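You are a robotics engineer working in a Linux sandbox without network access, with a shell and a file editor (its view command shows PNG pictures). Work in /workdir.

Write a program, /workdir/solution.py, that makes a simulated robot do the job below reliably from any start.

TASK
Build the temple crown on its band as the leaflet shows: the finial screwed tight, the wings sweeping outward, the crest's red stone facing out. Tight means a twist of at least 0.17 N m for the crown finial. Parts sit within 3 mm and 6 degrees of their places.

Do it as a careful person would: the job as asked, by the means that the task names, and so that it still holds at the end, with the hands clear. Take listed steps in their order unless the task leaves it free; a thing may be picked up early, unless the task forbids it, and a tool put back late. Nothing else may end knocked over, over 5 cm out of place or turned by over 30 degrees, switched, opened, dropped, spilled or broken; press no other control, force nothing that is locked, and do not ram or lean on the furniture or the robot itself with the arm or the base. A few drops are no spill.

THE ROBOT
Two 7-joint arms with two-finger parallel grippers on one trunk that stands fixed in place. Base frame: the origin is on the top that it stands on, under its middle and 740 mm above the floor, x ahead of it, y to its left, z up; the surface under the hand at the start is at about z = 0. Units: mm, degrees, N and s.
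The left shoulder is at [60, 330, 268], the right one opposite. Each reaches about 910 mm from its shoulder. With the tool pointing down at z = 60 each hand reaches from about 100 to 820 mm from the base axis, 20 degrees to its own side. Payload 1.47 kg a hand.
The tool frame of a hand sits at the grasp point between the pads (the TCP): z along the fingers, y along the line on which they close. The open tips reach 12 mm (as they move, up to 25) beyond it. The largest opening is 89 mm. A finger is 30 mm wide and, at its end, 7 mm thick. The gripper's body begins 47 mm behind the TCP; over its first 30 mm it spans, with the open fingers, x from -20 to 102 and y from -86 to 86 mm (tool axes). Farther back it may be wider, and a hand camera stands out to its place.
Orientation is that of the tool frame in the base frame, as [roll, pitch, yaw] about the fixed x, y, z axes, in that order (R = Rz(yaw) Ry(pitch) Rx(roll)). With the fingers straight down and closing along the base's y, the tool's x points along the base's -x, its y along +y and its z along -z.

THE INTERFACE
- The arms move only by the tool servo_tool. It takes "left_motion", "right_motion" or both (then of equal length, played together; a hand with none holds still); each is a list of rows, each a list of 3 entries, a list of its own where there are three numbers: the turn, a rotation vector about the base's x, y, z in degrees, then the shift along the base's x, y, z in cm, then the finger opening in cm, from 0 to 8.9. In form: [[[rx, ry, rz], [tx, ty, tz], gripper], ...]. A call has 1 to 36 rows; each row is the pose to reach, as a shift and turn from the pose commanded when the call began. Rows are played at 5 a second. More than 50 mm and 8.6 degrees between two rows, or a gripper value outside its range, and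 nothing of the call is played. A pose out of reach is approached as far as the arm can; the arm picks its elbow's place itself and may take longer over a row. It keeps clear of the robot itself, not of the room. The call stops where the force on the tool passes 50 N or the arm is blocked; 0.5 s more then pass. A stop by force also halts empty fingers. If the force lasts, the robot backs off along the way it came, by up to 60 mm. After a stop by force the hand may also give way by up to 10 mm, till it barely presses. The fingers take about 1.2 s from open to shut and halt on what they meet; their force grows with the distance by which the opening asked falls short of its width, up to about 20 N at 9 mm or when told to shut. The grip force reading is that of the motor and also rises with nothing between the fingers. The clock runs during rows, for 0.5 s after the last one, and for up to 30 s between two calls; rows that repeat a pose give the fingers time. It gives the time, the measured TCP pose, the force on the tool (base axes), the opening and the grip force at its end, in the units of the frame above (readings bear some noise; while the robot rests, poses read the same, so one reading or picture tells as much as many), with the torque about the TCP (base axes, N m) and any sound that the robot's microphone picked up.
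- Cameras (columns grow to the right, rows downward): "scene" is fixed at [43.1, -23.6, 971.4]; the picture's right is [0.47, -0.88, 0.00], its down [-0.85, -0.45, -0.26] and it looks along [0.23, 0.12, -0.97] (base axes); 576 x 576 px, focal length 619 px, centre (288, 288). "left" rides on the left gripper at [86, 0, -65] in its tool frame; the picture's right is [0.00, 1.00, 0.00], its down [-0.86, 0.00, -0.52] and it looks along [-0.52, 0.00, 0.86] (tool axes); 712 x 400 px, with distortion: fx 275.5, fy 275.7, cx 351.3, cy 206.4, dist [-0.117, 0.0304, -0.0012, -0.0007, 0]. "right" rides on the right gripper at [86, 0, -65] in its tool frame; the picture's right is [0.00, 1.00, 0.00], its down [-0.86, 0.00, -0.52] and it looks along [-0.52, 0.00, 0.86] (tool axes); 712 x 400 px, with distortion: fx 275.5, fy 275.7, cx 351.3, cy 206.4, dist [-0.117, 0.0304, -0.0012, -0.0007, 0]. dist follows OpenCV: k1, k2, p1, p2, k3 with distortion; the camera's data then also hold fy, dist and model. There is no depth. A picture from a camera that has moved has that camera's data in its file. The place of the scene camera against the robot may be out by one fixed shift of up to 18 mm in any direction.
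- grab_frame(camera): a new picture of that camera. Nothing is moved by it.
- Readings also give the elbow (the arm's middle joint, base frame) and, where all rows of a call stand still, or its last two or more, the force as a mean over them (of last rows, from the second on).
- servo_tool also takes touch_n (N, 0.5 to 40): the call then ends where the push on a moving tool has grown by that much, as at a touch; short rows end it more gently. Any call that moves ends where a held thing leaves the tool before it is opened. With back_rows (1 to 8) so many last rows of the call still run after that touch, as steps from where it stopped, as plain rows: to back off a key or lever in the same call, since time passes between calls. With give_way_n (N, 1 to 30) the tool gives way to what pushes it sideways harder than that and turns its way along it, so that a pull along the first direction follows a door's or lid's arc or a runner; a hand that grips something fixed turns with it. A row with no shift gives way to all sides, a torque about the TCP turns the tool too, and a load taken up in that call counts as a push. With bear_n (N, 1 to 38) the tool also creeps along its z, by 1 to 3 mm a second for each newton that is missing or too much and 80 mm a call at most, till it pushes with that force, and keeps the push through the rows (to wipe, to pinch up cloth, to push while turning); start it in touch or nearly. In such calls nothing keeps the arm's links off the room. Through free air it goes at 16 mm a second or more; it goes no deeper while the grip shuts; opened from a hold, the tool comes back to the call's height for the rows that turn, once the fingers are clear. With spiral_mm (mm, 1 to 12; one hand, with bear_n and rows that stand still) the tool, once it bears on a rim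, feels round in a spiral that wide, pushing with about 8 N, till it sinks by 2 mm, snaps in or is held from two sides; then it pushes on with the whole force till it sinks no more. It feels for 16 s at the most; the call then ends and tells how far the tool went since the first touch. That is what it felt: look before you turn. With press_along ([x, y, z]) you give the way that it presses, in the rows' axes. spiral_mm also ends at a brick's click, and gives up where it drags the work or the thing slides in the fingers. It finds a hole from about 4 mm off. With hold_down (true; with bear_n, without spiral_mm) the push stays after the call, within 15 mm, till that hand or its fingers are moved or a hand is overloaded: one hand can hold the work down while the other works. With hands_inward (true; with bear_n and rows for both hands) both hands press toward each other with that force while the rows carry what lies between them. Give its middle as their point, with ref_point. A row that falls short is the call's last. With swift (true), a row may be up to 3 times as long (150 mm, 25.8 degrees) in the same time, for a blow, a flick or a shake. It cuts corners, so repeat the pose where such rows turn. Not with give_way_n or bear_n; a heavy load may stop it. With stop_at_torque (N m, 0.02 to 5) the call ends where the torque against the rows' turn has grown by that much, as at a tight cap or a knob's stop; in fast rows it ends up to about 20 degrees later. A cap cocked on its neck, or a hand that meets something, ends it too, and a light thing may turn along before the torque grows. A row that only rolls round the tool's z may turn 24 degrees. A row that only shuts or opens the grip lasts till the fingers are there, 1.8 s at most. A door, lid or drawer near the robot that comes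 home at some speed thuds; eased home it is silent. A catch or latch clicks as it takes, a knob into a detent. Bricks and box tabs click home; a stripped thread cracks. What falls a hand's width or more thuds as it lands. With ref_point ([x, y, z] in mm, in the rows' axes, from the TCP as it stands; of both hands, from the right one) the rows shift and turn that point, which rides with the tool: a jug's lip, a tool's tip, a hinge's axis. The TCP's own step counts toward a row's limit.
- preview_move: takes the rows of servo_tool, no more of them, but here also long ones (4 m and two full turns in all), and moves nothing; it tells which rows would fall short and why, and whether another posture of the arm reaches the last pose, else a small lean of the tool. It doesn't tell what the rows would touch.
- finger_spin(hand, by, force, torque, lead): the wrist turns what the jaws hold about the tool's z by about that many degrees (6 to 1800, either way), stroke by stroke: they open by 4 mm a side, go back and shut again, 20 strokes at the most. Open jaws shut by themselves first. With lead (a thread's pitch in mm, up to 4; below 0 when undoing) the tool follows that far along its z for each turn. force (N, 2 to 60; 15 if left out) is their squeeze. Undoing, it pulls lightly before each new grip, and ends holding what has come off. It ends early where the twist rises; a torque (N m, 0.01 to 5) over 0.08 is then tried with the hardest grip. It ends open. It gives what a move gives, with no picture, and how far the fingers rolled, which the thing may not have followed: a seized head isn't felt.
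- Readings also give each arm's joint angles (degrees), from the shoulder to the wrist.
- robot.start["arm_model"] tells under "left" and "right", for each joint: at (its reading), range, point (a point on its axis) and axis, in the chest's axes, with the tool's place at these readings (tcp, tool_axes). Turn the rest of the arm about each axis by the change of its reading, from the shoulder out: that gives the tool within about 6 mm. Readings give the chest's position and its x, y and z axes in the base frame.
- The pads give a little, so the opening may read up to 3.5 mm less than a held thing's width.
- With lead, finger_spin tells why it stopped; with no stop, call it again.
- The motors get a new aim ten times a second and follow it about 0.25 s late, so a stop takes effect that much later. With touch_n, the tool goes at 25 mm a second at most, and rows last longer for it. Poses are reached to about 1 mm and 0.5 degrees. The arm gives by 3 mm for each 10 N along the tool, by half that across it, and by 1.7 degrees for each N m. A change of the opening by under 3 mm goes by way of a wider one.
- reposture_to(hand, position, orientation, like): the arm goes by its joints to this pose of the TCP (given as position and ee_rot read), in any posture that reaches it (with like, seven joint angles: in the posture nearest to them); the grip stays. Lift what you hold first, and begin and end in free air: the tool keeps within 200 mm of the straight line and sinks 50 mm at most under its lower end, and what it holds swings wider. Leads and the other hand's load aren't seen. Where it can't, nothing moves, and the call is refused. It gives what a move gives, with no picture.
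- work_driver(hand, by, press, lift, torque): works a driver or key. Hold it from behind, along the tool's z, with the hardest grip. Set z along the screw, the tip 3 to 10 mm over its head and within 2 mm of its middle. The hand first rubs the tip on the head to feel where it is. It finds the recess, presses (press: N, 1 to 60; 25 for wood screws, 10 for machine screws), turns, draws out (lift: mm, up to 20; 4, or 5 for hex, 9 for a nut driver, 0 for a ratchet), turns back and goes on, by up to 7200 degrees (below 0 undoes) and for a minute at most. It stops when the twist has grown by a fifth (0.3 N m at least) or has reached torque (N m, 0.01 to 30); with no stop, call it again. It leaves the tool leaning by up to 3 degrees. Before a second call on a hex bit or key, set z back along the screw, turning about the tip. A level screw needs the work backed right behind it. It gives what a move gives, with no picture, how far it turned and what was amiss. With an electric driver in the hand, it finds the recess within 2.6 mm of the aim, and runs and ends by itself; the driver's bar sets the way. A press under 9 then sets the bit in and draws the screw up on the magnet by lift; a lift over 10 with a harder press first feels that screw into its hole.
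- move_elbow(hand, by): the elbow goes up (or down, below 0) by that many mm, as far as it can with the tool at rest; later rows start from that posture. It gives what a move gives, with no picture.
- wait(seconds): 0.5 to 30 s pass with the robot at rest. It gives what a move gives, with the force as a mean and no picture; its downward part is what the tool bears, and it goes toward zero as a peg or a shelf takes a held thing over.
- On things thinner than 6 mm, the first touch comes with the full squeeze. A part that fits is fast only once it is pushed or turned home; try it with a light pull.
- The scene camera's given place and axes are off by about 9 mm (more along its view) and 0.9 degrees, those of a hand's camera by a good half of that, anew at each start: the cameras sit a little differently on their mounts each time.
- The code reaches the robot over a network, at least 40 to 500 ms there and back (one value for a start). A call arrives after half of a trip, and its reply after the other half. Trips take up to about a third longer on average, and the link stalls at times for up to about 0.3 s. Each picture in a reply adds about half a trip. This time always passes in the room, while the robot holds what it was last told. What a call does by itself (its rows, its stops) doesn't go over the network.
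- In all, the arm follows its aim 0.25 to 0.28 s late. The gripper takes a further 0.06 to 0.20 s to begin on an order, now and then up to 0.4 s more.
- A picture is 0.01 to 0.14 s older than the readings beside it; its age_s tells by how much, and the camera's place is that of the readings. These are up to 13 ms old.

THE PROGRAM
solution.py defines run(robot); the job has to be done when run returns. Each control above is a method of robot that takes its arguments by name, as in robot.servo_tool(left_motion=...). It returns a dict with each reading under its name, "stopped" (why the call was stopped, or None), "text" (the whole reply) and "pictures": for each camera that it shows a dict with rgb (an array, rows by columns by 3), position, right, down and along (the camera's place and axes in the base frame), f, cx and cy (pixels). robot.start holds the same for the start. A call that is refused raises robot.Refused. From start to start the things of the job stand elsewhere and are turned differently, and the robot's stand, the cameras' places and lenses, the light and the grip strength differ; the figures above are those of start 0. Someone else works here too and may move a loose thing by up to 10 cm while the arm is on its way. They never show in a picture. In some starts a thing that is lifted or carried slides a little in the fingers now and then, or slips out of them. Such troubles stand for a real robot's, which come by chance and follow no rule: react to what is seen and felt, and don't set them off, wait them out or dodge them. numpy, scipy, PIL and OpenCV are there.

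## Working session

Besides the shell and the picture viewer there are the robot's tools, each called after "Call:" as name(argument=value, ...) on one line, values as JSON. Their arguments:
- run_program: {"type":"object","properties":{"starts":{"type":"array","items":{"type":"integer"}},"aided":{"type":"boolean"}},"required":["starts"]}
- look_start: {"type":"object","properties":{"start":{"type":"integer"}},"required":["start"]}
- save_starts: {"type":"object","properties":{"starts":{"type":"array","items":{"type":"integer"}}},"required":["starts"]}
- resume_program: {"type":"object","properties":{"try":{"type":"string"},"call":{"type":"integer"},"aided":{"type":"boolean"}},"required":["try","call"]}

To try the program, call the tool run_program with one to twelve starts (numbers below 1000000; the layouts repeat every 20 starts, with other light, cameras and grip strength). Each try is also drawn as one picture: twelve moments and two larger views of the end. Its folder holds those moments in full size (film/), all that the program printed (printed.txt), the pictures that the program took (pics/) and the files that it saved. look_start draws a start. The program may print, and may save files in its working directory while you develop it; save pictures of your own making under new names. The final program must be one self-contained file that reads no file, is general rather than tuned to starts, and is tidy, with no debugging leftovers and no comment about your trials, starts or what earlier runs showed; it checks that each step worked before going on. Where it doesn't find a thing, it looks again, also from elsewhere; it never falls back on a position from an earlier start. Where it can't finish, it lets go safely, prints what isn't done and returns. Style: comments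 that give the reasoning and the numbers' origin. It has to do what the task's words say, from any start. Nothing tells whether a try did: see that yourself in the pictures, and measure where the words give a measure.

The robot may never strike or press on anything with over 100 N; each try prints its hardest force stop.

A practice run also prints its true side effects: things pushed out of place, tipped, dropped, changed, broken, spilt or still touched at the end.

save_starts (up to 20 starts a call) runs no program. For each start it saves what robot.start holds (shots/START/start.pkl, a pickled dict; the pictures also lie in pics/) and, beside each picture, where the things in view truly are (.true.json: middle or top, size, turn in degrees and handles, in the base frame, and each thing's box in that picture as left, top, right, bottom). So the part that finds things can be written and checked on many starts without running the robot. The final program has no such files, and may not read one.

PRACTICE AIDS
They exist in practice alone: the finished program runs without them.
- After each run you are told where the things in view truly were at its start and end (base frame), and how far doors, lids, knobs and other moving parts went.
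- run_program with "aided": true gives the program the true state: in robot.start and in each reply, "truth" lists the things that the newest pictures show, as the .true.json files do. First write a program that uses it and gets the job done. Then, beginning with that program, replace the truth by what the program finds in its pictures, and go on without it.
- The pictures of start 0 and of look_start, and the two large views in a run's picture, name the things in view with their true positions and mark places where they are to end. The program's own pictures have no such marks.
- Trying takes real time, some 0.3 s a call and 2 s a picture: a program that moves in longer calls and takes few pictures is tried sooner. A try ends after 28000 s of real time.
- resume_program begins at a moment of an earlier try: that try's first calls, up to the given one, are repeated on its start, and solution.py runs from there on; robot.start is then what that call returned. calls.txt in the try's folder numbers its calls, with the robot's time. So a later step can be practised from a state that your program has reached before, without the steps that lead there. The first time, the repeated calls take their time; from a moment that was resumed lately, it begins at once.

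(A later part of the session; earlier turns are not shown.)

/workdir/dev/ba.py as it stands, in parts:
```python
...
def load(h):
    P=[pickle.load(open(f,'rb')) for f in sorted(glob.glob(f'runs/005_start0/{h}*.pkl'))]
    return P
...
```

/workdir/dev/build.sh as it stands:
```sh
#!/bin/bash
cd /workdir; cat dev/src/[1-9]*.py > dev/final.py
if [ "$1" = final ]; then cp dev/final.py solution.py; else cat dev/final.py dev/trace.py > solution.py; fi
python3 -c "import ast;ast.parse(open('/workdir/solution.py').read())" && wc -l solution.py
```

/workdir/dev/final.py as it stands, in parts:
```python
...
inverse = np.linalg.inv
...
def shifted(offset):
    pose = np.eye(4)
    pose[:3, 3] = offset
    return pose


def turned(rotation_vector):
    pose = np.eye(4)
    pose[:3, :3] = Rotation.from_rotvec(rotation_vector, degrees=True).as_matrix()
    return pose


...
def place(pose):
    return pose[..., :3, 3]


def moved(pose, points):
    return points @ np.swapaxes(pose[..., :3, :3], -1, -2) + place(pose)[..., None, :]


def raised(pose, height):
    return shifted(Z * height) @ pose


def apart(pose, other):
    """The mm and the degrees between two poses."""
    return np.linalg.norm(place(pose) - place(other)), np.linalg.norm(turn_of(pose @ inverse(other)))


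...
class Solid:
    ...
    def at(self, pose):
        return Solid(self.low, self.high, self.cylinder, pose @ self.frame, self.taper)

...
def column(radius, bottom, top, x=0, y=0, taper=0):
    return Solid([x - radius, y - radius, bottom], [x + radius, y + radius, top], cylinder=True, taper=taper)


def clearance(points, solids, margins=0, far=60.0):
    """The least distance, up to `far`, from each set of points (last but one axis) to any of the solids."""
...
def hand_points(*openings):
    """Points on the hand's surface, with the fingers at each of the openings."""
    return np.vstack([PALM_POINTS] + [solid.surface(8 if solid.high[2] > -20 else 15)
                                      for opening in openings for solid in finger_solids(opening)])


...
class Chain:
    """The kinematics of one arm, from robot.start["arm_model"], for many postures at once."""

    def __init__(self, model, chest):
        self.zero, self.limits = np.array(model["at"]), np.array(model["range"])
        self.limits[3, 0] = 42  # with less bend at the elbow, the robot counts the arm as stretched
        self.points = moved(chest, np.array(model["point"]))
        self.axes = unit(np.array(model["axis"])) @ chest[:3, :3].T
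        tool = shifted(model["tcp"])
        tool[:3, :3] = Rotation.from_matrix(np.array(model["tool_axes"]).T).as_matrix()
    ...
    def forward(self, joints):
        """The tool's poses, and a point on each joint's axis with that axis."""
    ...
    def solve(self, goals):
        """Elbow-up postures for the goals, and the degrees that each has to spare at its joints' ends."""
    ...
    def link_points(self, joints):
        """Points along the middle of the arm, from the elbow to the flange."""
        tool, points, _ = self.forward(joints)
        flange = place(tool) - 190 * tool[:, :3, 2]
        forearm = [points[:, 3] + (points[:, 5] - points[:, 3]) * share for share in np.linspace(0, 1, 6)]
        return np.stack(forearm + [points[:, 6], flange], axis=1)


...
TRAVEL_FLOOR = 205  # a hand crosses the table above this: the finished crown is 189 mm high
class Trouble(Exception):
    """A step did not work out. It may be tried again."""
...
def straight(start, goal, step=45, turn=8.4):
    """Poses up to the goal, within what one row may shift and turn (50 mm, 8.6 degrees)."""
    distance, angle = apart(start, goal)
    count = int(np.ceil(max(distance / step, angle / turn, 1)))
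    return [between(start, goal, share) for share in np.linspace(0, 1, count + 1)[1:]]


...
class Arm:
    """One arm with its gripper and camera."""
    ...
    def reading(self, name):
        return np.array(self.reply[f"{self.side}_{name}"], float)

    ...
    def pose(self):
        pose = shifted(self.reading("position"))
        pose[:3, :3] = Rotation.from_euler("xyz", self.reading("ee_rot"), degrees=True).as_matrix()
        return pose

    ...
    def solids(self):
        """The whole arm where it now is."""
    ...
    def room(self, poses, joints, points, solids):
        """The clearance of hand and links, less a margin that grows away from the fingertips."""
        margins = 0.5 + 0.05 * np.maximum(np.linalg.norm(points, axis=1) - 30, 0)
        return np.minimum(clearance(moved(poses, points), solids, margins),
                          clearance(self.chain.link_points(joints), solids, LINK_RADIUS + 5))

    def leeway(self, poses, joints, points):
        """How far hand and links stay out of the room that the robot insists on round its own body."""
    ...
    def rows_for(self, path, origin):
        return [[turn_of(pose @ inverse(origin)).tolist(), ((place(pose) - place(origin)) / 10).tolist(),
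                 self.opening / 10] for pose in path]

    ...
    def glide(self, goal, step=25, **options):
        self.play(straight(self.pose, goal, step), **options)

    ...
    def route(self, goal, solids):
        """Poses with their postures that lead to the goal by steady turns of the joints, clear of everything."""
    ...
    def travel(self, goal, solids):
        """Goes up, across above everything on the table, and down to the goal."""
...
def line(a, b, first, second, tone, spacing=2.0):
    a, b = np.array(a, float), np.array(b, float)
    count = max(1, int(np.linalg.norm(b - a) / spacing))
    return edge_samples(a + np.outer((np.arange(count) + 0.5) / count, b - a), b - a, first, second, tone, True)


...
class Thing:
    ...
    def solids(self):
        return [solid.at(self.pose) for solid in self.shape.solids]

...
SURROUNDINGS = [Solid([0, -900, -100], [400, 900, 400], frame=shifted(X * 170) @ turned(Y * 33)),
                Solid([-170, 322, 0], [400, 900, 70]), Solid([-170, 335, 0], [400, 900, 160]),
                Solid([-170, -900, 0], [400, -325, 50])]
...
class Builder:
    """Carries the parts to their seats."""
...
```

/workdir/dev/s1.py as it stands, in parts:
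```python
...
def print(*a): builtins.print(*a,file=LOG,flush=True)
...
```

Call:
run_program(starts=[102,103,104,105])

```text
start 102: the program ran to its end; ended at 1497 s after 766 calls; force stops 0; side effects: none; picture: runs/041_start102/film.png
truly, at the start (base frame, mm): bedded crown band middle [207.0, -38.0, 85.0], turned -60.0 degrees; large crown tier middle [365.0, 97.0, 28.0], turned 126.0 degrees; medium crown tier middle [148.0, 156.0, 21.0], turned -65.0 degrees; small crown tier middle [406.0, 244.0, 24.0], turned -70.0 degrees; round crown fan middle [355.0, -250.0, 60.0], turned -90.0 degrees; leaf crest middle [195.0, -250.0, 48.0], turned -90.0 degrees; crown wing middle [275.0, -205.0, 46.0], turned -90.0 degrees; crown wing middle [275.0, -305.0, 46.0], turned -90.0 degrees; crown finial middle [247.0, 197.0, 33.0], turned -126.0 degrees; red work board middle [320.0, -50.0, 13.0], turned -90.0 degrees; crown leaflet middle [602.0, -83.0, 133.0], turned -92.0 degrees; blue work t-shirt middle [299.0, 391.0, 50.0]; yellow polishing cloth middle [541.0, 341.0, 20.0]
truly, at the end (base frame, mm): bedded crown band middle [207.0, -38.0, 85.0], turned -60.0 degrees; large crown tier middle [207.0, -38.0, 81.0], turned -21.0 degrees; medium crown tier middle [207.0, -39.0, 110.0], turned -3.0 degrees; small crown tier middle [207.0, -39.0, 135.0], turned 2.0 degrees; round crown fan middle [242.0, -18.0, 94.0], turned -60.0 degrees; leaf crest middle [173.0, -58.0, 82.0], turned -60.0 degrees; crown wing middle [180.0, 8.0, 80.0], turned 120.0 degrees; crown wing middle [233.0, -84.0, 80.0], turned -60.0 degrees; crown finial middle [207.0, -38.0, 168.0], turned -96.0 degrees; wooden cloth tray middle [355.0, 595.0,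 10.0], turned 0.0 degrees; folded blue t-shirt middle [346.0, -536.0, 29.0], turned -89.0 degrees; folded blue t-shirt middle [359.0, -534.0, 9.0], turned -91.0 degrees
truly, parts that move: red gift box inner wall turns from 90 (shut) to 0 (open) degrees: -0 at the start, -0 to -0 on the way, -0 at the end; red gift box wall top turns from 90 (shut) to 0 (open) degrees: -0 at the start, -0 to -0 on the way, -0 at the end; red gift box left front ear turns from 90 (shut) to 0 (open) degrees: -0 at the start, -0 to -0 on the way, -0 at the end
Trouble: the small tier did not come up with the hand
The crown is built.

start 103: the program ran to its end; ended at 1588 s after 890 calls; force stops 0; side effects: crown wing is still touched; picture: runs/041_start103/film.png
truly, at the start (base frame, mm): bedded crown band middle [336.0, 40.0, 85.0], turned -63.0 degrees; large crown tier middle [278.0, 306.0, 28.0], turned 24.0 degrees; medium crown tier middle [130.0, 140.0, 14.0], turned 134.0 degrees; small crown tier middle [268.0, 174.0, 24.0], turned -172.0 degrees; round crown fan middle [355.0, -150.0, 60.0], turned -90.0 degrees; leaf crest middle [195.0, -150.0, 48.0], turned -90.0 degrees; crown wing middle [275.0, -105.0, 46.0], turned -90.0 degrees; crown wing middle [275.0, -205.0, 46.0], turned -90.0 degrees; crown finial middle [418.0, 216.0, 33.0], turned -21.0 degrees; red work board middle [320.0, 50.0, 13.0], turned -90.0 degrees; yellow polishing cloth middle [541.0, 441.0, 20.0]; crown leaflet middle [610.0, -25.0, 133.0], turned -90.0 degrees; blue work t-shirt middle [299.0, 491.0, 50.0]; washing basket middle [385.0, 494.0, 30.0], turned -90.0 degrees; pink polishing cloth middle [539.0, 545.0, 27.0]
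truly, at the end (base frame, mm): bedded crown band middle [336.0, 40.0, 85.0], turned -63.0 degrees; large crown tier middle [337.0, 40.0, 81.0], turned 19.0 degrees; medium crown tier middle [336.0, 40.0, 110.0], turned -159.0 degrees; small crown tier middle [337.0, 40.0, 135.0], turned -117.0 degrees; round crown fan middle [372.0, 59.0, 94.0], turned -63.0 degrees; leaf crest middle [195.0, -150.0, 48.0], turned -90.0 degrees; crown wing middle [360.0, -7.0, 80.0], turned -63.0 degrees; crown wing middle [336.0, -62.0, 261.0], turned -25.0 degrees; crown finial middle [336.0, 40.0, 168.0], turned 170.0 degrees; red work board middle [320.0, 50.0, 13.0], turned -90.0 degrees; wooden cloth tray middle [355.0, 695.0, 10.0], turned 0.0 degrees; crown leaflet middle [610.0, -25.0, 133.0], turned -90.0 degrees; blue work t-shirt middle [299.0, 491.0, 50.0]; purple coin case middle [275.0, 1040.0, 8.0], turned -95.0 degrees; washing basket middle [385.0, 494.0, 30.0], turned -90.0 degrees
s goal
Trouble: there is no room for the hand as it holds the wing
Trouble: the wing is not to be seen in the hand
Trouble: the right arm cannot reach its goal
Trouble: there is no room for the hand as it holds the wing
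Trouble: the wing is not to be seen in the hand
Trouble: the right arm cannot reach its goal
Trouble: there is no room for the hand as it holds the wing
Trouble: the wing is not to be seen in the hand
Trouble: the right arm cannot reach its goal
Trouble: there is no room for the hand as it holds the wing
Trouble: the wing is not to be seen in the hand
Trouble: the right arm cannot reach its goal
Trouble: there is no room for the hand as it holds the wing
Trouble: the wing is not to be seen in the hand
Trouble: the right arm cannot reach its goal
Trouble: there is no room for the hand as it holds the wing
Trouble: the wing is not to be seen in the hand
Trouble: the right arm cannot reach its goal
Trouble: there is no room for the hand as it holds the wing
Trouble: the wing is not to be seen in the hand
Trouble: the right arm cannot reach its goal
Trouble: there is no room for the hand as it holds the wing
Trouble: the right arm cannot reach its goal
Trouble: the right arm cannot reach its goal
Trouble: there is no room for the hand as it holds the wing
Trouble: the right arm cannot reach its goal
Trouble: the right arm cannot reach its goal
Trouble: there is no room for the hand as it holds the wing
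Trouble: the right arm cannot reach its goal
Trouble: the right arm cannot reach its goal
Trouble: there is no room for the hand as it holds the wing
Trouble: the right arm cannot reach its goal
Trouble: the right arm cannot reach its goal
Trouble: there is no room for the hand as it holds the wing
Trouble: the right arm cannot reach its goal
Trouble: the right arm cannot reach its goal
Trouble: there is no room for the hand as it holds the wing
Trouble: the right arm cannot reach its goal
Trouble: the right arm cannot reach its goal
Trouble: there is no room for the hand as it holds the wing
Trouble: the right arm cannot reach its goal
Trouble: the right arm cannot reach its goal
Trouble: there is no room for the hand as it holds the wing
Trouble: the wing is not to be seen in the hand
Trouble: the right arm cannot reach its goal
Trouble: there is no room for the hand as it holds the wing
Trouble: the wing is not to be seen in the hand
Trouble: the right arm cannot reach its goal
Not done: fitting the wing, fitting the crest, clearing the hands

start 104: the program ran to its end; ended at 1206 s after 663 calls; force stops 0; side effects: none; picture: runs/041_start104/film.png
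truly, at the start (base frame, mm): bedded crown band middle [198.0, -62.0, 85.0], turned 122.0 degrees; large crown tier middle [130.0, 145.0, 16.0], turned 55.0 degrees; medium crown tier middle [394.0, -16.0, 26.0], turned -17.0 degrees; small crown tier middle [417.0, 132.0, 24.0], turned -150.0 degrees; round crown fan middle [355.0, -250.0, 60.0], turned -90.0 degrees; leaf crest middle [195.0, -250.0, 48.0], turned -90.0 degrees; crown wing middle [275.0, -205.0, 46.0], turned -90.0 degrees; crown wing middle [275.0, -305.0, 46.0], turned -90.0 degrees; crown finial middle [253.0, 182.0, 33.0], turned -147.0 degrees; red work board middle [320.0, -50.0, 13.0], turned -90.0 degrees; crown leaflet middle [606.0, -92.0, 133.0], turned -93.0 degrees; folded blue t-shirt middle [345.0, -536.0, 29.0], turned -90.0 degrees; folded blue t-shirt middle [359.0, -534.0, 9.0], turned -91.0 degrees; yellow polishing cloth middle [541.0, 341.0, 20.0]; blue work t-shirt middle [299.0, 390.0, 50.0]; washing basket middle [385.0, 394.0, 30.0], turned -90.0 degrees
truly, at the end (base frame, mm): bedded crown band middle [198.0, -62.0, 85.0], turned 122.0 degrees; large crown tier middle [198.0, -61.0, 81.0], turned 52.0 degrees; medium crown tier middle [197.0, -62.0, 110.0], turned -12.0 degrees; small crown tier middle [198.0, -63.0, 135.0], turned -80.0 degrees; round crown fan middle [164.0, -84.0, 94.0], turned -58.0 degrees; leaf crest middle [232.0, -41.0, 82.0], turned 123.0 degrees; crown wing middle [170.0, -17.0, 80.0], turned 123.0 degrees; crown wing middle [226.0, -106.0, 80.0], turned -58.0 degrees; crown finial middle [198.0, -62.0, 168.0], turned 26.0 degrees; folded blue t-shirt middle [345.0, -536.0, 29.0], turned -90.0 degrees; folded blue t-shirt middle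 [359.0, -534.0, 9.0], turned -91.0 degrees
truly, parts that move: red gift box inner wall turns from 90 (shut) to 0 (open) degrees: -0 at the start, -0 to -0 on the way, -0 at the end; red gift box wall top turns from 90 (shut) to 0 (open) degrees: -0 at the start, -0 to -0 on the way, -0 at the end
The crown is built.

start 105: the program ran to its end; ended at 1363 s after 845 calls; force stops 0; side effects: none; picture: runs/041_start105/film.png
truly, at the start (base frame, mm): bedded crown band middle [246.0, -83.0, 85.0], turned 14.0 degrees; large crown tier middle [371.0, 109.0, 28.0], turned 168.0 degrees; medium crown tier middle [147.0, 90.0, 21.0], turned -22.0 degrees; small crown tier middle [363.0, 215.0, 24.0], turned -86.0 degrees; round crown fan middle [355.0, -250.0, 60.0], turned -90.0 degrees; leaf crest middle [195.0, -250.0, 48.0], turned -90.0 degrees; crown wing middle [275.0, -205.0, 46.0], turned -90.0 degrees; crown wing middle [275.0, -305.0, 46.0], turned -90.0 degrees; crown finial middle [191.0, 157.0, 33.0], turned -82.0 degrees; crown leaflet middle [598.0, -15.0, 133.0], turned -90.0 degrees; red work board middle [320.0, -50.0, 13.0], turned -90.0 degrees; blue work t-shirt middle [299.0, 391.0, 50.0]; yellow polishing cloth middle [541.0, 341.0, 20.0]; washing basket middle [385.0, 394.0, 30.0], turned -90.0 degrees; folded blue t-shirt middle [346.0, -536.0, 29.0], turned -89.0 degrees; folded blue t-shirt middle [359.0, -534.0, 9.0], turned -91.0 degrees
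truly, at the end (base frame, mm): bedded crown band middle [246.0, -83.0, 85.0], turned 14.0 degrees; large crown tier middle [247.0, -83.0, 81.0], turned 150.0 degrees; medium crown tier middle [247.0, -83.0, 110.0], turned -56.0 degrees; small crown tier middle [246.0, -83.0, 135.0], turned 149.0 degrees; round crown fan middle [237.0, -44.0, 94.0], turned 14.0 degrees; leaf crest middle [256.0, -121.0, 82.0], turned 14.0 degrees; crown wing middle [196.0, -96.0, 80.0], turned -166.0 degrees; crown wing middle [297.0, -70.0, 80.0], turned 14.0 degrees; crown finial middle [246.0, -83.0, 168.0], turned -170.0 degrees; folded blue t-shirt middle [346.0, -536.0, 29.0], turned -89.0 degrees; folded blue t-shirt middle [359.0, -534.0, 9.0], turned -91.0 degrees
truly, parts that move: red gift box inner wall turns from 90 (shut) to 0 (open) degrees: -0 at the start, -0 to -0 on the way, -0 at the end; red gift box left front ear turns from 90 (shut) to 0 (open) degrees: -0 at the start, -0 to -0 on the way, -0 at the end
Trouble: the fan had to be set upright
Trouble: the crest had to be put down for a new grip
The crown is built.
```

```bash
cd /workdir; head -12 runs/041_start103/printed.txt; awk '$1+0>=575 && $1+0<=680' runs/041_start103/calls.txt | cut -c1-150 | tr '\n' ';' | cut -c1-3500; ls runs/041_start103/pics | tail -70 | tr '\n' ' '
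```

```text
Trouble: the right arm was stopped on its way: stopped (right hand): the held thing left the tool; the commanded pose is now the measured one
Trouble: there is no room for the hand as it holds the wing
Trouble: the right arm cannot reach its goal
Trouble: the right arm cannot reach its goal
Trouble: the right arm cannot reach its goal
Trouble: the right arm cannot reach its goal
Trouble: the right arm cannot reach its goal
Trouble: the right arm cannot reach its goal
Trouble: the right arm cannot reach its goal
Trouble: the right arm cannot reach its goal
Trouble: the right arm cannot reach its goal
Trouble: there is no room for the hand as it holds the wing
575 1024.4 s servo_tool;576 1025.3 s servo_tool;577 1026.2 s servo_tool;578 1027.0 s servo_tool;579 1027.9 s servo_tool;580 1029.3 s servo_tool;581 1031.0 s servo_tool;582 1032.8 s servo_tool;583 1038.7 s reposture_to;584 1041.7 s reposture_to;585 1044.5 s reposture_to;586 1045.4 s servo_tool;587 1046.5 s servo_tool;588 1046.7 s grab_frame;589 1047.6 s servo_tool;590 1050.5 s reposture_to;591 1052.5 s reposture_to;592 1058.1 s reposture_to;593 1059.6 s servo_tool;594 1060.7 s servo_tool;595 1060.8 s grab_frame;596 1062.5 s servo_tool;597 1063.4 s servo_tool;598 1064.2 s servo_tool;599 1065.1 s servo_tool;600 1066.0 s servo_tool;601 1066.9 s servo_tool;602 1067.7 s servo_tool;603 1069.6 s servo_tool;604 1071.0 s servo_tool;605 1072.4 s servo_tool;606 1074.3 s servo_tool;607 1075.9 s servo_tool;608 1076.9 s reposture_to;609 1078.1 s servo_tool;610 1080.1 s servo_tool;611 1081.2 s servo_tool;612 1081.4 s grab_frame;613 1082.4 s servo_tool;614 1085.2 s reposture_to;615 1086.2 s servo_tool;616 1087.3 s servo_tool;617 1087.5 s grab_frame;618 1088.5 s servo_tool;619 1091.4 s reposture_to;620 1092.2 s servo_tool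;621 1093.3 s servo_tool;622 1093.5 s grab_frame;623 1094.6 s servo_tool;624 1096.9 s reposture_to;625 1099.2 s reposture_to;626 1102.8 s reposture_to;627 1104.3 s servo_tool;628 1105.4 s servo_tool;629 1105.5 s grab_frame;630 1107.3 s servo_tool;631 1108.2 s servo_tool;632 1109.0 s servo_tool;633 1109.9 s servo_tool;634 1110.8 s servo_tool;635 1111.7 s servo_tool;636 1112.5 s servo_tool;637 1115.4 s servo_tool;638 1116.3 s servo_tool;639 1117.2 s servo_tool;640 1118.1 s servo_tool;641 1118.9 s servo_tool;642 1119.8 s servo_tool;643 1120.7 s servo_tool;644 1122.2 s servo_tool;645 1123.8 s servo_tool;646 1125.5 s servo_tool;647 1127.6 s reposture_to;648 1130.5 s reposture_to;649 1133.2 s reposture_to;650 1134.8 s servo_tool;651 1135.9 s servo_tool;652 1136.0 s grab_frame;653 1137.0 s servo_tool;654 1139.7 s reposture_to;655 1141.5 s reposture_to;656 1145.5 s reposture_to;657 1149.5 s reposture_to;658 1151.6 s servo_tool;659 1152.7 s servo_tool;660 1154.8 s servo_tool;661 1156.7 s servo_tool;662 1158.5 s servo_tool;663 1160.4 s servo_tool;664 1162.3 s servo_tool;665 1164.1 s servo_tool;666 1167.0 s reposture_to;667 1169.8 s reposture_to;668 1170.7 s servo_tool;669 1171.7 s servo_tool;670 1171.9 s grab_frame;671 1172.9 s servo_tool;672 1175.7 s reposture_to;673 1177.8 s reposture_to;674 1181.4 s reposture_to;675 1184.0 s reposture_to;676 1184.9 s servo_tool;677 1186.1 s servo_tool;678 1186.4 s grab_frame;679 1188.1 s servo_tool;680 1190.8 s reposture_to;
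642_left.json 642_left.png 649_right.json 649_right.png 667_right.json 667_right.png 672_right.json 672_right.png 677_right.json 677_right.png 684_right.json 684_right.png 708_left.json 708_left.png 727_left.json 727_left.png 736_left.json 736_left.png 744_left.json 744_left.png 752_left.json 752_left.png 760_left.json 760_left.png 769_left.json 769_left.png 777_left.json 777_left.png 785_left.json 785_left.png 793_left.json 793_left.png 801_left.json 801_left.png 810_left.json 810_left.png 818_left.json 818_left.png 826_left.json 826_left.png 834_left.json 834_left.png 843_left.json 843_left.png 851_left.json 851_left.png 859_left.json 859_left.png 867_left.json 867_left.png 875_left.json 875_left.png 884_left.json 884_left.png 892_left.json 892_left.png 900_left.json 900_left.png 908_left.json 908_left.png 916_left.json 916_left.png 925_left.json 925_left.png 933_left.json 933_left.png 941_left.json 941_left.png 949_left.json 949_left.png 
```

View /workdir/runs/041_start103/film.png

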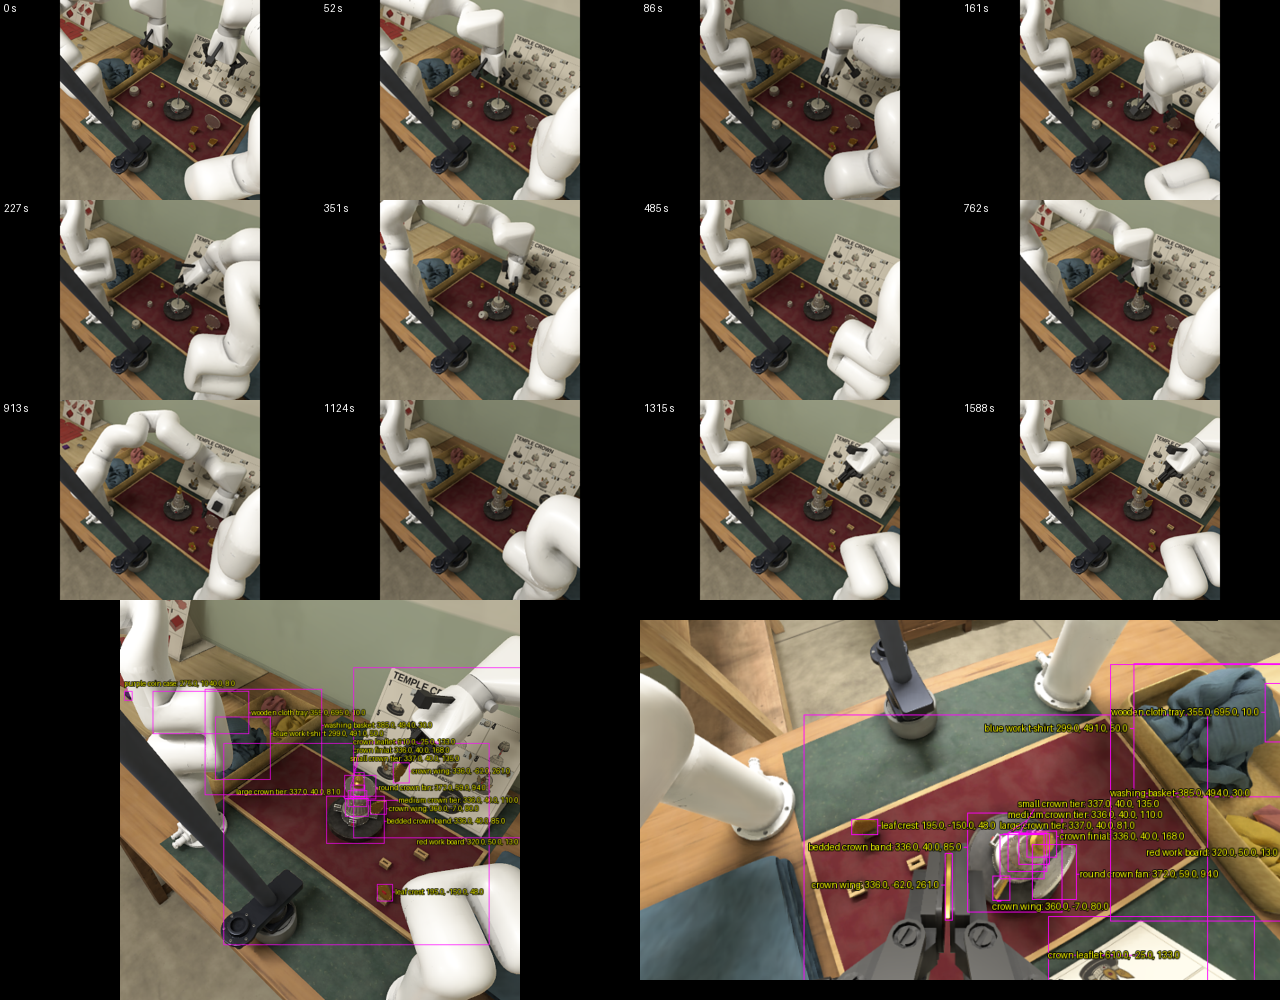

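```bash
cd /workdir; awk '$1+0>=680 && $1+0<=720' runs/041_start103/calls.txt | tr '\n' ';'; cat runs/041_start103/pics/708_left.json | tr -d ' \n' | cut -c1-600; echo; python3 - <<'E'
import cv2,numpy as np
ims=[cv2.imread(f'/workdir/runs/041_start103/pics/{n}_left.png') for n in (642,708,727,736)]
cv2.imwrite('/workdir/view/a.png',np.vstack([np.hstack(ims[:2]),np.hstack(ims[2:])]))
E
cat > solution.py <<'E'
import pickle
def run(robot):
    s={k:v for k,v in robot.start.items() if k!='pictures'}
    print(s['text'][:1500]); pickle.dump(s,open('s.pkl','wb'))
E
```

```text
680 1190.8 s reposture_to;681 1192.8 s reposture_to;682 1196.1 s reposture_to;683 1198.8 s reposture_to;684 1200.4 s servo_tool;685 1201.5 s servo_tool;686 1201.6 s grab_frame;687 1202.6 s servo_tool;688 1205.2 s reposture_to;689 1207.1 s reposture_to;690 1211.8 s reposture_to;691 1214.5 s reposture_to;692 1216.1 s servo_tool;693 1217.2 s servo_tool;694 1217.3 s grab_frame;695 1218.3 s servo_tool;696 1220.3 s reposture_to;697 1223.0 s reposture_to;698 1227.6 s reposture_to;699 1230.2 s reposture_to;700 1231.8 s servo_tool;701 1232.9 s servo_tool;702 1233.0 s grab_frame;703 1234.0 s servo_tool;704 1236.7 s reposture_to;705 1238.5 s reposture_to;706 1242.2 s reposture_to;707 1244.8 s reposture_to;708 1246.5 s servo_tool;709 1247.6 s servo_tool;710 1247.7 s grab_frame;711 1248.7 s servo_tool;712 1251.3 s reposture_to;713 1253.2 s reposture_to;714 1257.6 s reposture_to;715 1260.2 s reposture_to;716 1261.1 s servo_tool;717 1262.9 s servo_tool;718 1263.1 s grab_frame;719 1264.1 s servo_tool;720 1266.7 s reposture_to;{"position":[431.0,156.2,265.2],"right":[0.906,-0.4233,-0.0],"down":[-0.0303,-0.065,0.9974],"along":[-0.4222,-0.9037,-0.0718],"f":275.5,"cx":351.3,"cy":206.4,"fy":275.7,"dist":[-0.117,0.0304,-0.0012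,-0.0007,0],"model":"radial","age_s":0.131}
```

View /workdir/view/a.png

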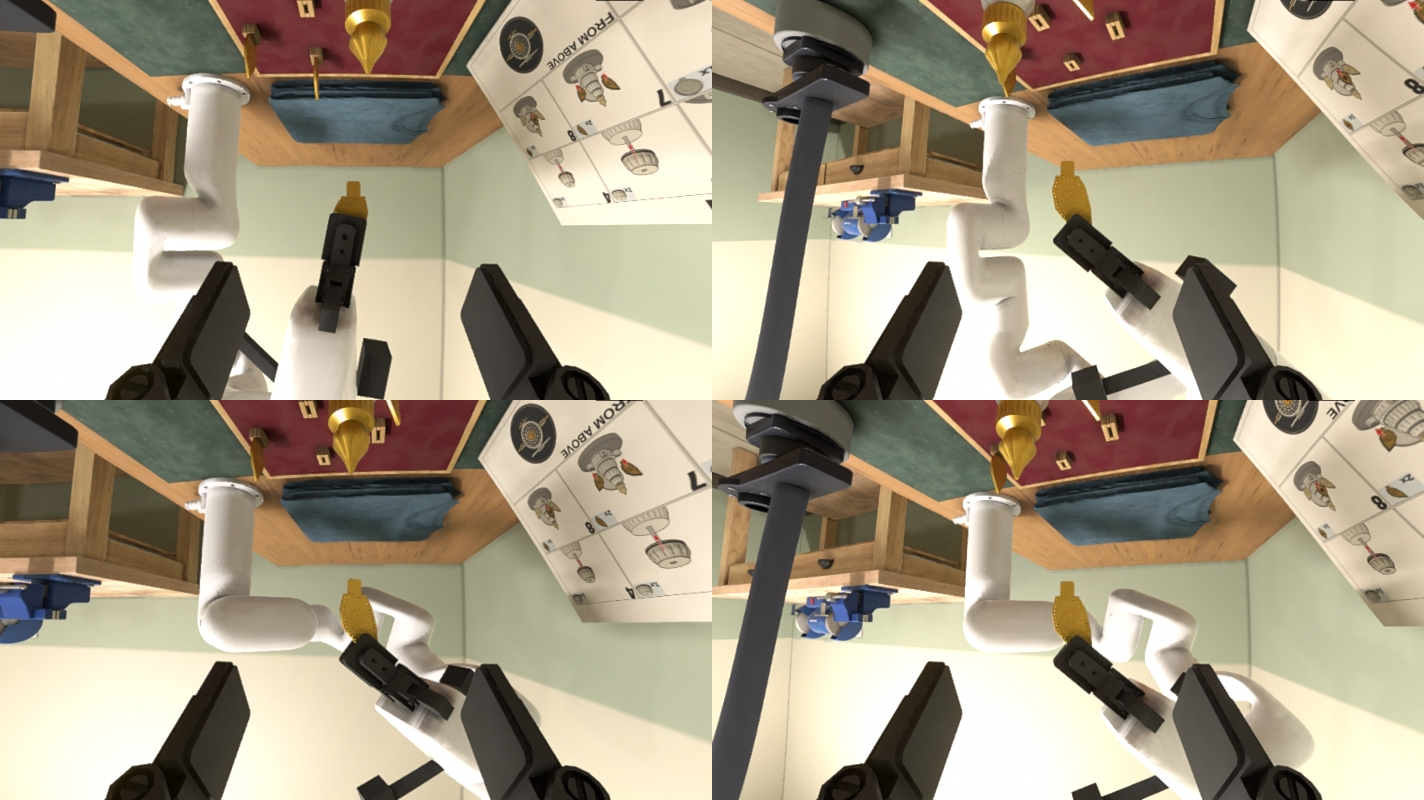

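Call:
resume_program(try="041_start103", call=657)

```text
start 103: the program ran to its end; ended at 1150 s after 0 calls; force stops 0; side effects: crown wing is still touched; picture: runs/042_start103/film.png
truly, at the start (base frame, mm): bedded crown band middle [336.0, 40.0, 85.0], turned -63.0 degrees; large crown tier middle [278.0, 306.0, 28.0], turned 24.0 degrees; medium crown tier middle [130.0, 140.0, 14.0], turned 134.0 degrees; small crown tier middle [268.0, 174.0, 24.0], turned -172.0 degrees; round crown fan middle [355.0, -150.0, 60.0], turned -90.0 degrees; leaf crest middle [195.0, -150.0, 48.0], turned -90.0 degrees; crown wing middle [275.0, -105.0, 46.0], turned -90.0 degrees; crown wing middle [275.0, -205.0, 46.0], turned -90.0 degrees; crown finial middle [418.0, 216.0, 33.0], turned -21.0 degrees; red work board middle [320.0, 50.0, 13.0], turned -90.0 degrees; yellow polishing cloth middle [541.0, 441.0, 20.0]; crown leaflet middle [610.0, -25.0, 133.0], turned -90.0 degrees; blue work t-shirt middle [299.0, 491.0, 50.0]; washing basket middle [385.0, 494.0, 30.0], turned -90.0 degrees; pink polishing cloth middle [539.0, 545.0, 27.0]
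truly, at the end (base frame, mm): bedded crown band middle [336.0, 40.0, 85.0], turned -63.0 degrees; large crown tier middle [337.0, 40.0, 81.0], turned 19.0 degrees; medium crown tier middle [336.0, 40.0, 110.0], turned -159.0 degrees; small crown tier middle [337.0, 40.0, 135.0], turned -117.0 degrees; round crown fan middle [372.0, 59.0, 94.0], turned -63.0 degrees; leaf crest middle [195.0, -150.0, 48.0], turned -90.0 degrees; crown wing middle [360.0, -7.0, 80.0], turned -63.0 degrees; crown wing middle [312.0, 88.0, 242.0], turned 117.0 degrees; crown finial middle [336.0, 40.0, 168.0], turned 170.0 degrees; red work board middle [320.0, 50.0, 13.0], turned -90.0 degrees; wooden cloth tray middle [355.0, 695.0, 10.0], turned 0.0 degrees; blue work t-shirt middle [299.0, 491.0, 50.0]; crown leaflet middle [610.0, -25.0, 133.0], turned -90.0 degrees; purple coin case middle [275.0, 1040.0, 8.0], turned -95.0 degrees; washing basket middle [385.0, 494.0, 30.0], turned -90.0 degrees
clock: 1149.5
left_position: [229.3, 769.2, 290.4]
left_ee_rot: [179.9, -0.1, 30.0]
left_contact_force: [-0.3, 0.7, 0.0]
left_wrist_torque: [-0.01, -0.01, 0.0]
left_width: 88.7
left_grasp_force: 0.1
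left_joint angles: [-57.5, -1.6, -11.3, 108.5, -0.1, 73.1, -38.8]
left_elbow: [73.7, 370.7, 560.6]
right_position: [306.8, 98.3, 282.7]
right_ee_rot: [-179.6, -51.1, -63.8]
right_contact_force: [0.3, 0.7, -0.2]
right_wrist_torque: [-0.01, 0.02, 0.01]
right_width: 3.6
right_grasp_force: 20.6
right_joint angles: [79.1, 34.4, -3.6, 68.5, -32.5, 115.5, 135.0]
right_elbow: [101.3, -124.5, 479.1]
chest position: [-0.1, 0.1, 268.1]
chest axes: [[1.0, 0.0, 0.0], [0.0, 1.0, 0.0], [0.0, 0.0, 1.0]]
```

```bash
cd /workdir; cat dev/final.py > solution.py; cat >> solution.py <<'E'

def run(robot):
    import pickle
    np.set_printoptions(precision=1,suppress=True,linewidth=200)
    st=pickle.loads(@ST@); robot.start['arm_model']=st
    b=Builder(robot); arm=b.arms[1]; around=[s.at(shifted([320,50,0])) for s in SURROUNDINGS]
    call=Arm.call
    def c(s,control,**k):
        try: call(s,control,**k)
        except Trouble as e: print(e, k); raise
        print(control,place(s.pose),s.reading('joint angles'),s.reading('elbow'),[l[:300] for l in s.reply['text'].splitlines() if not l.startswith(('left_','right_','clock','chest'))])
    Arm.call=c
    wing=shifted([312,88,242])@turned(Z*117); held=inverse(arm.pose)@wing
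    goal=raised(arm.pose,-124); print(arm.chain.limits.tolist(), arm.chain.solve(np.array([arm.pose,goal])))
    print(robot.preview_move(right_motion=arm.rows_for(straight(arm.pose,goal),arm.pose))['text'][:500])
    arm.glide(goal,45); print(apart(arm.pose,goal))
    show=shifted([336,-62,261])@turned(Z*-25)@inverse(held); print(arm.chain.solve(show[None]))
    try: arm.travel(show,around)
    except Trouble as e: print(e)
    j=arm.reading('joint angles')[None]; P=hand_points(4)
    print('room',arm.room(arm.pose[None],j,P,around),arm.leeway(arm.pose[None],j,P))
    arm.call('move_elbow',hand='right',by=300)
E
python3 - <<'E'
import pickle
s=pickle.load(open('/workdir/runs/042_start103/s.pkl','rb')); print(list(s)); m=s.get('arm_model') or pickle.load(open('/workdir/shots/3/start.pkl','rb'))['arm_model']
t=open('/workdir/solution.py').read().replace('@ST@',repr(pickle.dumps(m))); open('/workdir/solution.py','w').write(t)
E
```

```text
['stopped', 'text', 'clock', 'left_position', 'left_ee_rot', 'left_contact_force', 'left_wrist_torque', 'left_width', 'left_grasp_force', 'left_joint angles', 'left_elbow', 'right_position', 'right_ee_rot', 'right_contact_force', 'right_wrist_torque', 'right_width', 'right_grasp_force', 'right_joint angles', 'right_elbow', 'chest position', 'chest axes', 'arm_model']
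```

Call:
resume_program(try="041_start103", call=657)

```text
start 103: the program ran to its end; ended at 1160 s after 5 calls; force stops 0; side effects: none; picture: runs/043_start103/film.png
truly, at the start (base frame, mm): bedded crown band middle [336.0, 40.0, 85.0], turned -63.0 degrees; large crown tier middle [278.0, 306.0, 28.0], turned 24.0 degrees; medium crown tier middle [130.0, 140.0, 14.0], turned 134.0 degrees; small crown tier middle [268.0, 174.0, 24.0], turned -172.0 degrees; round crown fan middle [355.0, -150.0, 60.0], turned -90.0 degrees; leaf crest middle [195.0, -150.0, 48.0], turned -90.0 degrees; crown wing middle [275.0, -105.0, 46.0], turned -90.0 degrees; crown wing middle [275.0, -205.0, 46.0], turned -90.0 degrees; crown finial middle [418.0, 216.0, 33.0], turned -21.0 degrees; red work board middle [320.0, 50.0, 13.0], turned -90.0 degrees; yellow polishing cloth middle [541.0, 441.0, 20.0]; crown leaflet middle [610.0, -25.0, 133.0], turned -90.0 degrees; blue work t-shirt middle [299.0, 491.0, 50.0]; washing basket middle [385.0, 494.0, 30.0], turned -90.0 degrees; pink polishing cloth middle [539.0, 545.0, 27.0]
truly, at the end (base frame, mm): bedded crown band middle [336.0, 40.0, 85.0], turned -63.0 degrees; large crown tier middle [337.0, 40.0, 81.0], turned 19.0 degrees; medium crown tier middle [336.0, 40.0, 110.0], turned -159.0 degrees; small crown tier middle [337.0, 40.0, 135.0], turned -117.0 degrees; round crown fan middle [372.0, 59.0, 94.0], turned -63.0 degrees; leaf crest middle [195.0, -150.0, 48.0], turned -90.0 degrees; crown wing middle [360.0, -7.0, 80.0], turned -63.0 degrees; crown wing middle [310.0, 162.0, 14.0], turned -64.0 degrees; crown finial middle [336.0, 40.0, 168.0], turned 170.0 degrees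; red work board middle [320.0, 50.0, 13.0], turned -90.0 degrees; wooden cloth tray middle [355.0, 695.0, 10.0], turned 0.0 degrees; crown leaflet middle [610.0, -25.0, 133.0], turned -90.0 degrees; blue work t-shirt middle [299.0, 491.0, 50.0]; purple coin case middle [275.0, 1040.0, 8.0], turned -95.0 degrees; washing basket middle [385.0, 494.0, 30.0], turned -90.0 degrees
[[-175.0, 175.0], [-116.0, 118.0], [-175.0, 175.0], [42.0, 181.0], [-175.0, 175.0], [-95.0, 178.0], [-175.0, 175.0]] (array([[ 78.8,  34.5,  -3.2,  68.4, -32.6, 115.7, 135.1],
       [ 78.2,  39.2,  -3.4,  80.3, -29.8, 101.1, 143.6]]), array([26.4, 31.4]))
right hand would fall short: row 3 (row 3: the arm would meet the other arm; short by 37.0 mm and 0.0 degrees; no clear posture reaches the last pose from here; it does with the tool turned by [7.0, 11.0, -8.0] degrees about the base axes)
servo_tool [307.9  97.4 195.7] [ 54.6  41.4  32.5  76.2 -46.5 114.6 151.3] [ 169.6 -128.6  456.9] ['right hand out of reach, approached as far as the arm can: row 3 (row 3: the arm would meet the other arm; short by 38.0 mm and 0.0 degrees)', "right joints allow a turn about the tool's z of: [20.0, -340.0]", 'heard: thud']
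(np.float64(37.02728723522694), np.float64(0.35439760268966136))
(array([[  19.5,    6.6,    0.6,  105. ,   35.2,  106.1, -136.1]]), array([38.9]))
servo_tool [307.3  97.3 274.1] [ 55.8  38.6  34.1  68.1 -48.  123.5 145.2] [ 159.7 -134.2  466.8] ["right joints allow a turn about the tool's z of: [30.0, -330.0]"]
reposture_to [347.  -66.7 301.4] [  13.     6.5    7.4  105.2   34.8  105.5 -135.6] [ 141.2 -302.3  550.6] []
room [60.] [60.]
move_elbow [347.  -66.7 301.3] [  13.1    6.5    7.4  105.2   34.8  105.5 -135.5] [ 141.2 -302.3  550.6] ['right hand out of reach, approached as far as the arm can: row 1']
```

```bash
cd /workdir; dev/build.sh final >/dev/null; cat >> solution.py <<'E'

def run(robot):
    np.set_printoptions(precision=1,suppress=True,linewidth=200)
    b=Builder(robot); arm=b.arms[1]; around=[s.at(shifted([320,50,0])) for s in SURROUNDINGS]; arm.opening=0
    call=Arm.call; N=[0]; P=hand_points(4)
    def terms():
        j=arm.reading('joint angles')[None]; hand,links=moved(arm.pose[None],P),arm.chain.link_points(j)
        return 'room %s lee %s partner hand %s links %s'%(arm.room(arm.pose[None],j,P,around+[column(2000,0,TRAVEL_FLOOR-25)]),arm.leeway(arm.pose[None],j,P),clearance(hand,arm.partner.solids(),far=300.),np.array([clearance(l[None,None],arm.partner.solids(),far=300.)[0] for l in links[0]]))
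    def c(s,control,**k):
        if control=='reposture_to' and N[0]==0: N[0]=1; raise Trouble('x')
        try: call(s,control,**k)
        except Trouble as e: print(e, k); raise
        print(control,place(s.pose),s.reading('joint angles'),s.reading('elbow'),terms(),[l[:100] for l in s.reply['text'].splitlines() if not l.startswith(('left_','right_','clock','chest','right joints'))])
    Arm.call=c; print(terms())
    wing=shifted([312,88,242])@turned(Z*117); held=inverse(arm.pose)@wing
    goal=raised(arm.pose,-124)
    arm.glide(goal,45)
    show=shifted([336,-62,261])@turned(Z*-25)@inverse(held)
    try: arm.travel(show,around)
    except Trouble as e: print(e)
    print('route',len(arm.route(show,around)))
    arm.call('move_elbow',hand='right',by=300)
    print('route',len(arm.route(show,around)))
E
```

```text
(no output)
```

Call:
resume_program(try="041_start103", call=657)

```text
start 103: the program ran to its end; ended at 1167 s after 9 calls; force stops 0; side effects: crown wing is still touched; picture: runs/044_start103/film.png
truly, at the start (base frame, mm): bedded crown band middle [336.0, 40.0, 85.0], turned -63.0 degrees; large crown tier middle [278.0, 306.0, 28.0], turned 24.0 degrees; medium crown tier middle [130.0, 140.0, 14.0], turned 134.0 degrees; small crown tier middle [268.0, 174.0, 24.0], turned -172.0 degrees; round crown fan middle [355.0, -150.0, 60.0], turned -90.0 degrees; leaf crest middle [195.0, -150.0, 48.0], turned -90.0 degrees; crown wing middle [275.0, -105.0, 46.0], turned -90.0 degrees; crown wing middle [275.0, -205.0, 46.0], turned -90.0 degrees; crown finial middle [418.0, 216.0, 33.0], turned -21.0 degrees; red work board middle [320.0, 50.0, 13.0], turned -90.0 degrees; yellow polishing cloth middle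 [541.0, 441.0, 20.0]; crown leaflet middle [610.0, -25.0, 133.0], turned -90.0 degrees; blue work t-shirt middle [299.0, 491.0, 50.0]; washing basket middle [385.0, 494.0, 30.0], turned -90.0 degrees; pink polishing cloth middle [539.0, 545.0, 27.0]
truly, at the end (base frame, mm): bedded crown band middle [336.0, 40.0, 85.0], turned -63.0 degrees; large crown tier middle [337.0, 40.0, 81.0], turned 19.0 degrees; medium crown tier middle [336.0, 40.0, 110.0], turned -159.0 degrees; small crown tier middle [337.0, 40.0, 135.0], turned -117.0 degrees; round crown fan middle [372.0, 59.0, 94.0], turned -63.0 degrees; leaf crest middle [195.0, -150.0, 48.0], turned -90.0 degrees; crown wing middle [360.0, -7.0, 80.0], turned -63.0 degrees; crown wing middle [336.0, -61.0, 261.0], turned -25.0 degrees; crown finial middle [336.0, 40.0, 168.0], turned 170.0 degrees; red work board middle [320.0, 50.0, 13.0], turned -90.0 degrees; wooden cloth tray middle [355.0, 695.0, 10.0], turned 0.0 degrees; crown leaflet middle [610.0, -25.0, 133.0], turned -90.0 degrees; blue work t-shirt middle [299.0, 491.0, 50.0]; purple coin case middle [275.0, 1040.0, 8.0], turned -95.0 degrees; washing basket middle [385.0, 494.0, 30.0], turned -90.0 degrees
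room [60.] lee [53.8] partner hand [193.1] links [300.  300.  300.  261.9 205.3 157.  239.2 209. ]
servo_tool [307.7  97.1 195.3] [ 54.2  41.2  32.8  76.4 -46.3 114.4 151.4] [ 170.6 -128.4  459.4] room [-12.3] lee [53.1] partner hand [189.3] links [300.  300.  300.  289.9 238.5 195.8 234.3 207.4] ['right hand out of reach, approached as far as the arm can: row 3 (row 3: the arm would meet the othe']
servo_tool [307.9  96.5 281.6] [ 55.7  38.5  34.5  67.  -48.3 124.5 144.7] [ 160.3 -133.6  471.7] room [60.] lee [56.7] partner hand [194.7] links [300.  300.  300.  275.4 216.3 163.9 241.  211.5] []
servo_tool [318.   48.8 270.2] [ 42.6  36.6  41.2  71.9 -39.4 125.  101.5] [ 190.7 -167.4  482.8] room [60.] lee [60.] partner hand [252.5] links [300.  300.  300.  300.  274.1 231.9 298.2 274.2] []
servo_tool [319.2   4.9 258.8] [ 24.8  35.8  52.   78.5 -29.9 123.3  61.2] [ 220.7 -208.1  486.6] room [50.5] lee [60.] partner hand [300.] links [300. 300. 300. 300. 300. 300. 300. 300.] []
servo_tool [315.4 -26.7 258.6] [  4.7  38.4  66.5  84.4 -22.1 120.8  23.6] [ 255.  -265.9  483. ] room [37.9] lee [60.] partner hand [300.] links [300. 300. 300. 300. 300. 300. 300. 300.] []
servo_tool [313.9 -47.9 262.5] [-16.1  46.5  82.7  91.7 -16.8 115.2 -11.8] [ 283. -339.  467.] room [53.4] lee [60.] partner hand [300.] links [300. 300. 300. 300. 300. 300. 300. 300.] []
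servo_tool [323.4 -59.5 277.5] [-32.5  62.4  98.   99.1 -17.7 107.5 -43.5] [ 302.1 -422.   410.6] room [60.] lee [60.] partner hand [300.] links [300. 300. 300. 300. 300. 300. 300. 300.] []
servo_tool [346.9 -66.2 301. ] [-43.   81.9 110.  106.8 -24.6  98.  -75.1] [ 302.3 -489.9  326.2] room [60.] lee [60.] partner hand [300.] links [300. 300. 300. 300. 300. 300. 300. 300.] []
route 0
move_elbow [347.1 -66.1 301.1] [ -33.9   11.5   59.   105.8   28.9  101.2 -129.9] [ 154.1 -340.1  549.9] room [60.] lee [60.] partner hand [300.] links [300. 300. 300. 300. 300. 300. 300. 300.] ['right hand out of reach, approached as far as the arm can: row 1']
route 1
```

```bash
cd /workdir; cat > /tmp/t.py <<'E'
exec(open('/workdir/dev/off.py').read())
import json
class R: pass
r=R(); r.start=pickle.load(open('/workdir/runs/042_start103/s.pkl','rb')); b=Builder(r); L,Rr=b.arms
for a in b.arms:
    j=a.reading('joint angles')[None]; T,P,A=a.chain.forward(j); print(a.side); print(np.hstack([P[0].round(),A[0]])); print(a.chain.link_points(j)[0].round().tolist())
print(r.start['arm_model']['left'])
E
python3 /tmp/t.py; ls runs/042_start103/film runs/042_start103/pics; cat runs/041_start103/pics/000_scene.json | tr -d ' \n'
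```

```text
left
[[ 60.   330.   268.     0.     0.    -1.  ]
 [ 60.   330.   268.    -0.84   0.54   0.  ]
 [ 56.   323.   561.     0.02   0.02  -1.  ]
 [ 74.   372.   562.    -0.93   0.36  -0.01]
 [201.   699.   537.    -0.35  -0.89   0.29]
 [201.   699.   537.    -0.93   0.36  -0.  ]
 [229.   769.   440.    -0.     0.     1.  ]]
[[74.0, 372.0, 562.0], [100.0, 437.0, 557.0], [125.0, 503.0, 552.0], [151.0, 568.0, 547.0], [176.0, 633.0, 542.0], [201.0, 699.0, 537.0], [229.0, 769.0, 440.0], [229.0, 769.0, 480.0]]
right
[[  60.   -330.    268.      0.      0.      1.  ]
 [  60.   -330.    268.     -0.98    0.19    0.  ]
 [  91.   -167.    510.      0.11    0.55    0.83]
 [ 103.   -126.    480.     -0.97    0.24   -0.04]
 [ 187.    215.    480.      0.24    0.94   -0.22]
 [ 187.    215.    480.     -0.83    0.08   -0.55]
 [ 254.    203.    377.      0.35   -0.69   -0.63]]
[[103.0, -126.0, 480.0], [119.0, -57.0, 480.0], [136.0, 11.0, 480.0], [153.0, 79.0, 480.0], [170.0, 147.0, 480.0], [187.0, 215.0, 480.0], [254.0, 203.0, 377.0], [240.0, 230.0, 402.0]]
{'at': [74.69, -37.78, -46.71, 132.36, -27.22, 77.16, -138.77], 'range': [[-175.0, 175.0], [-116.0, 118.0], [-175.0, 175.0], [-3.0, 181.0], [-175.0, 175.0], [-95.0, 178.0], [-175.0, 175.0]], 'point': [[60.0, 330.0, 0.0], [60.0, 330.0, 0.0], [12.6, 503.1, 231.6], [57.0, 485.8, 253.7], [343.1, 282.3, 244.8], [343.1, 282.3, 244.8], [400.3, 232.3, 147.8]], 'axis': [[0.0, 0.0, -1.0], [0.9645, 0.264, 0.0], [0.1617, -0.5909, -0.7904], [0.5094, 0.7359, -0.4459], [-0.7335, 0.6424, 0.2221], [0.6588, 0.7523, 0.0001], [-0.0001, 0.0, 1.0]], 'slides': [False, False, False, False, False, False, False], 'tcp': [400.3, 232.3, -2.0], 'tool_axes': [[-1.0, -0.0003, -0.0001], [-0.0003, 1.0, 0.0], [0.0001, 0.0, -1.0]]}
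runs/042_start103/film:
00_0s.png
01_40s.png
02_74s.png
03_110s.png
04_182s.png
05_251s.png
06_351s.png
07_485s.png
08_666s.png
09_867s.png
10_1013s.png
11_1150s.png
{"position":[-215.0,-332.0,819.3],"right":[0.6697,-0.7426,0.0],"down":[-0.5469,-0.4932,-0.6765],"along":[0.5024,0.4531,-0.7364],"f":568.3,"cx":288.0,"cy":288.0,"age_s":0.113}ls: cannot access 'runs/042_start103/pics': No such file or directory
```

```bash
cd /workdir; cat >> /tmp/t.py <<'E'
c=json.load(open('/workdir/runs/041_start103/pics/000_scene.json')); im=cv2.imread('/workdir/runs/042_start103/film/11_1150s.png'); print(im.shape); im=cv2.resize(im,(864,864))
def pr(p):
    d=np.array(p)-c['position']; z=d@c['along']; return (int(1.5*(c['cx']+c['f']*(d@c['right'])/z)),int(1.5*(c['cy']+c['f']*(d@c['down'])/z)))
for a in b.arms:
    j=a.reading('joint angles')[None]; side=a.chain.forward(j)[2][0,1]
    for sg,col in((1,(0,0,255)),(-1,(0,200,0))):
        Ls=np.vstack([a.shoulder,a.shoulder+130*sg*side,a.chain.link_points(j)[0]])
        for p,q in zip(Ls,Ls[1:]): cv2.line(im,pr(p),pr(q),col,2)
cv2.imwrite('/workdir/view/a.png',im)
E
python3 /tmp/t.py | tail -1
```

```text
(400, 640, 3)
```

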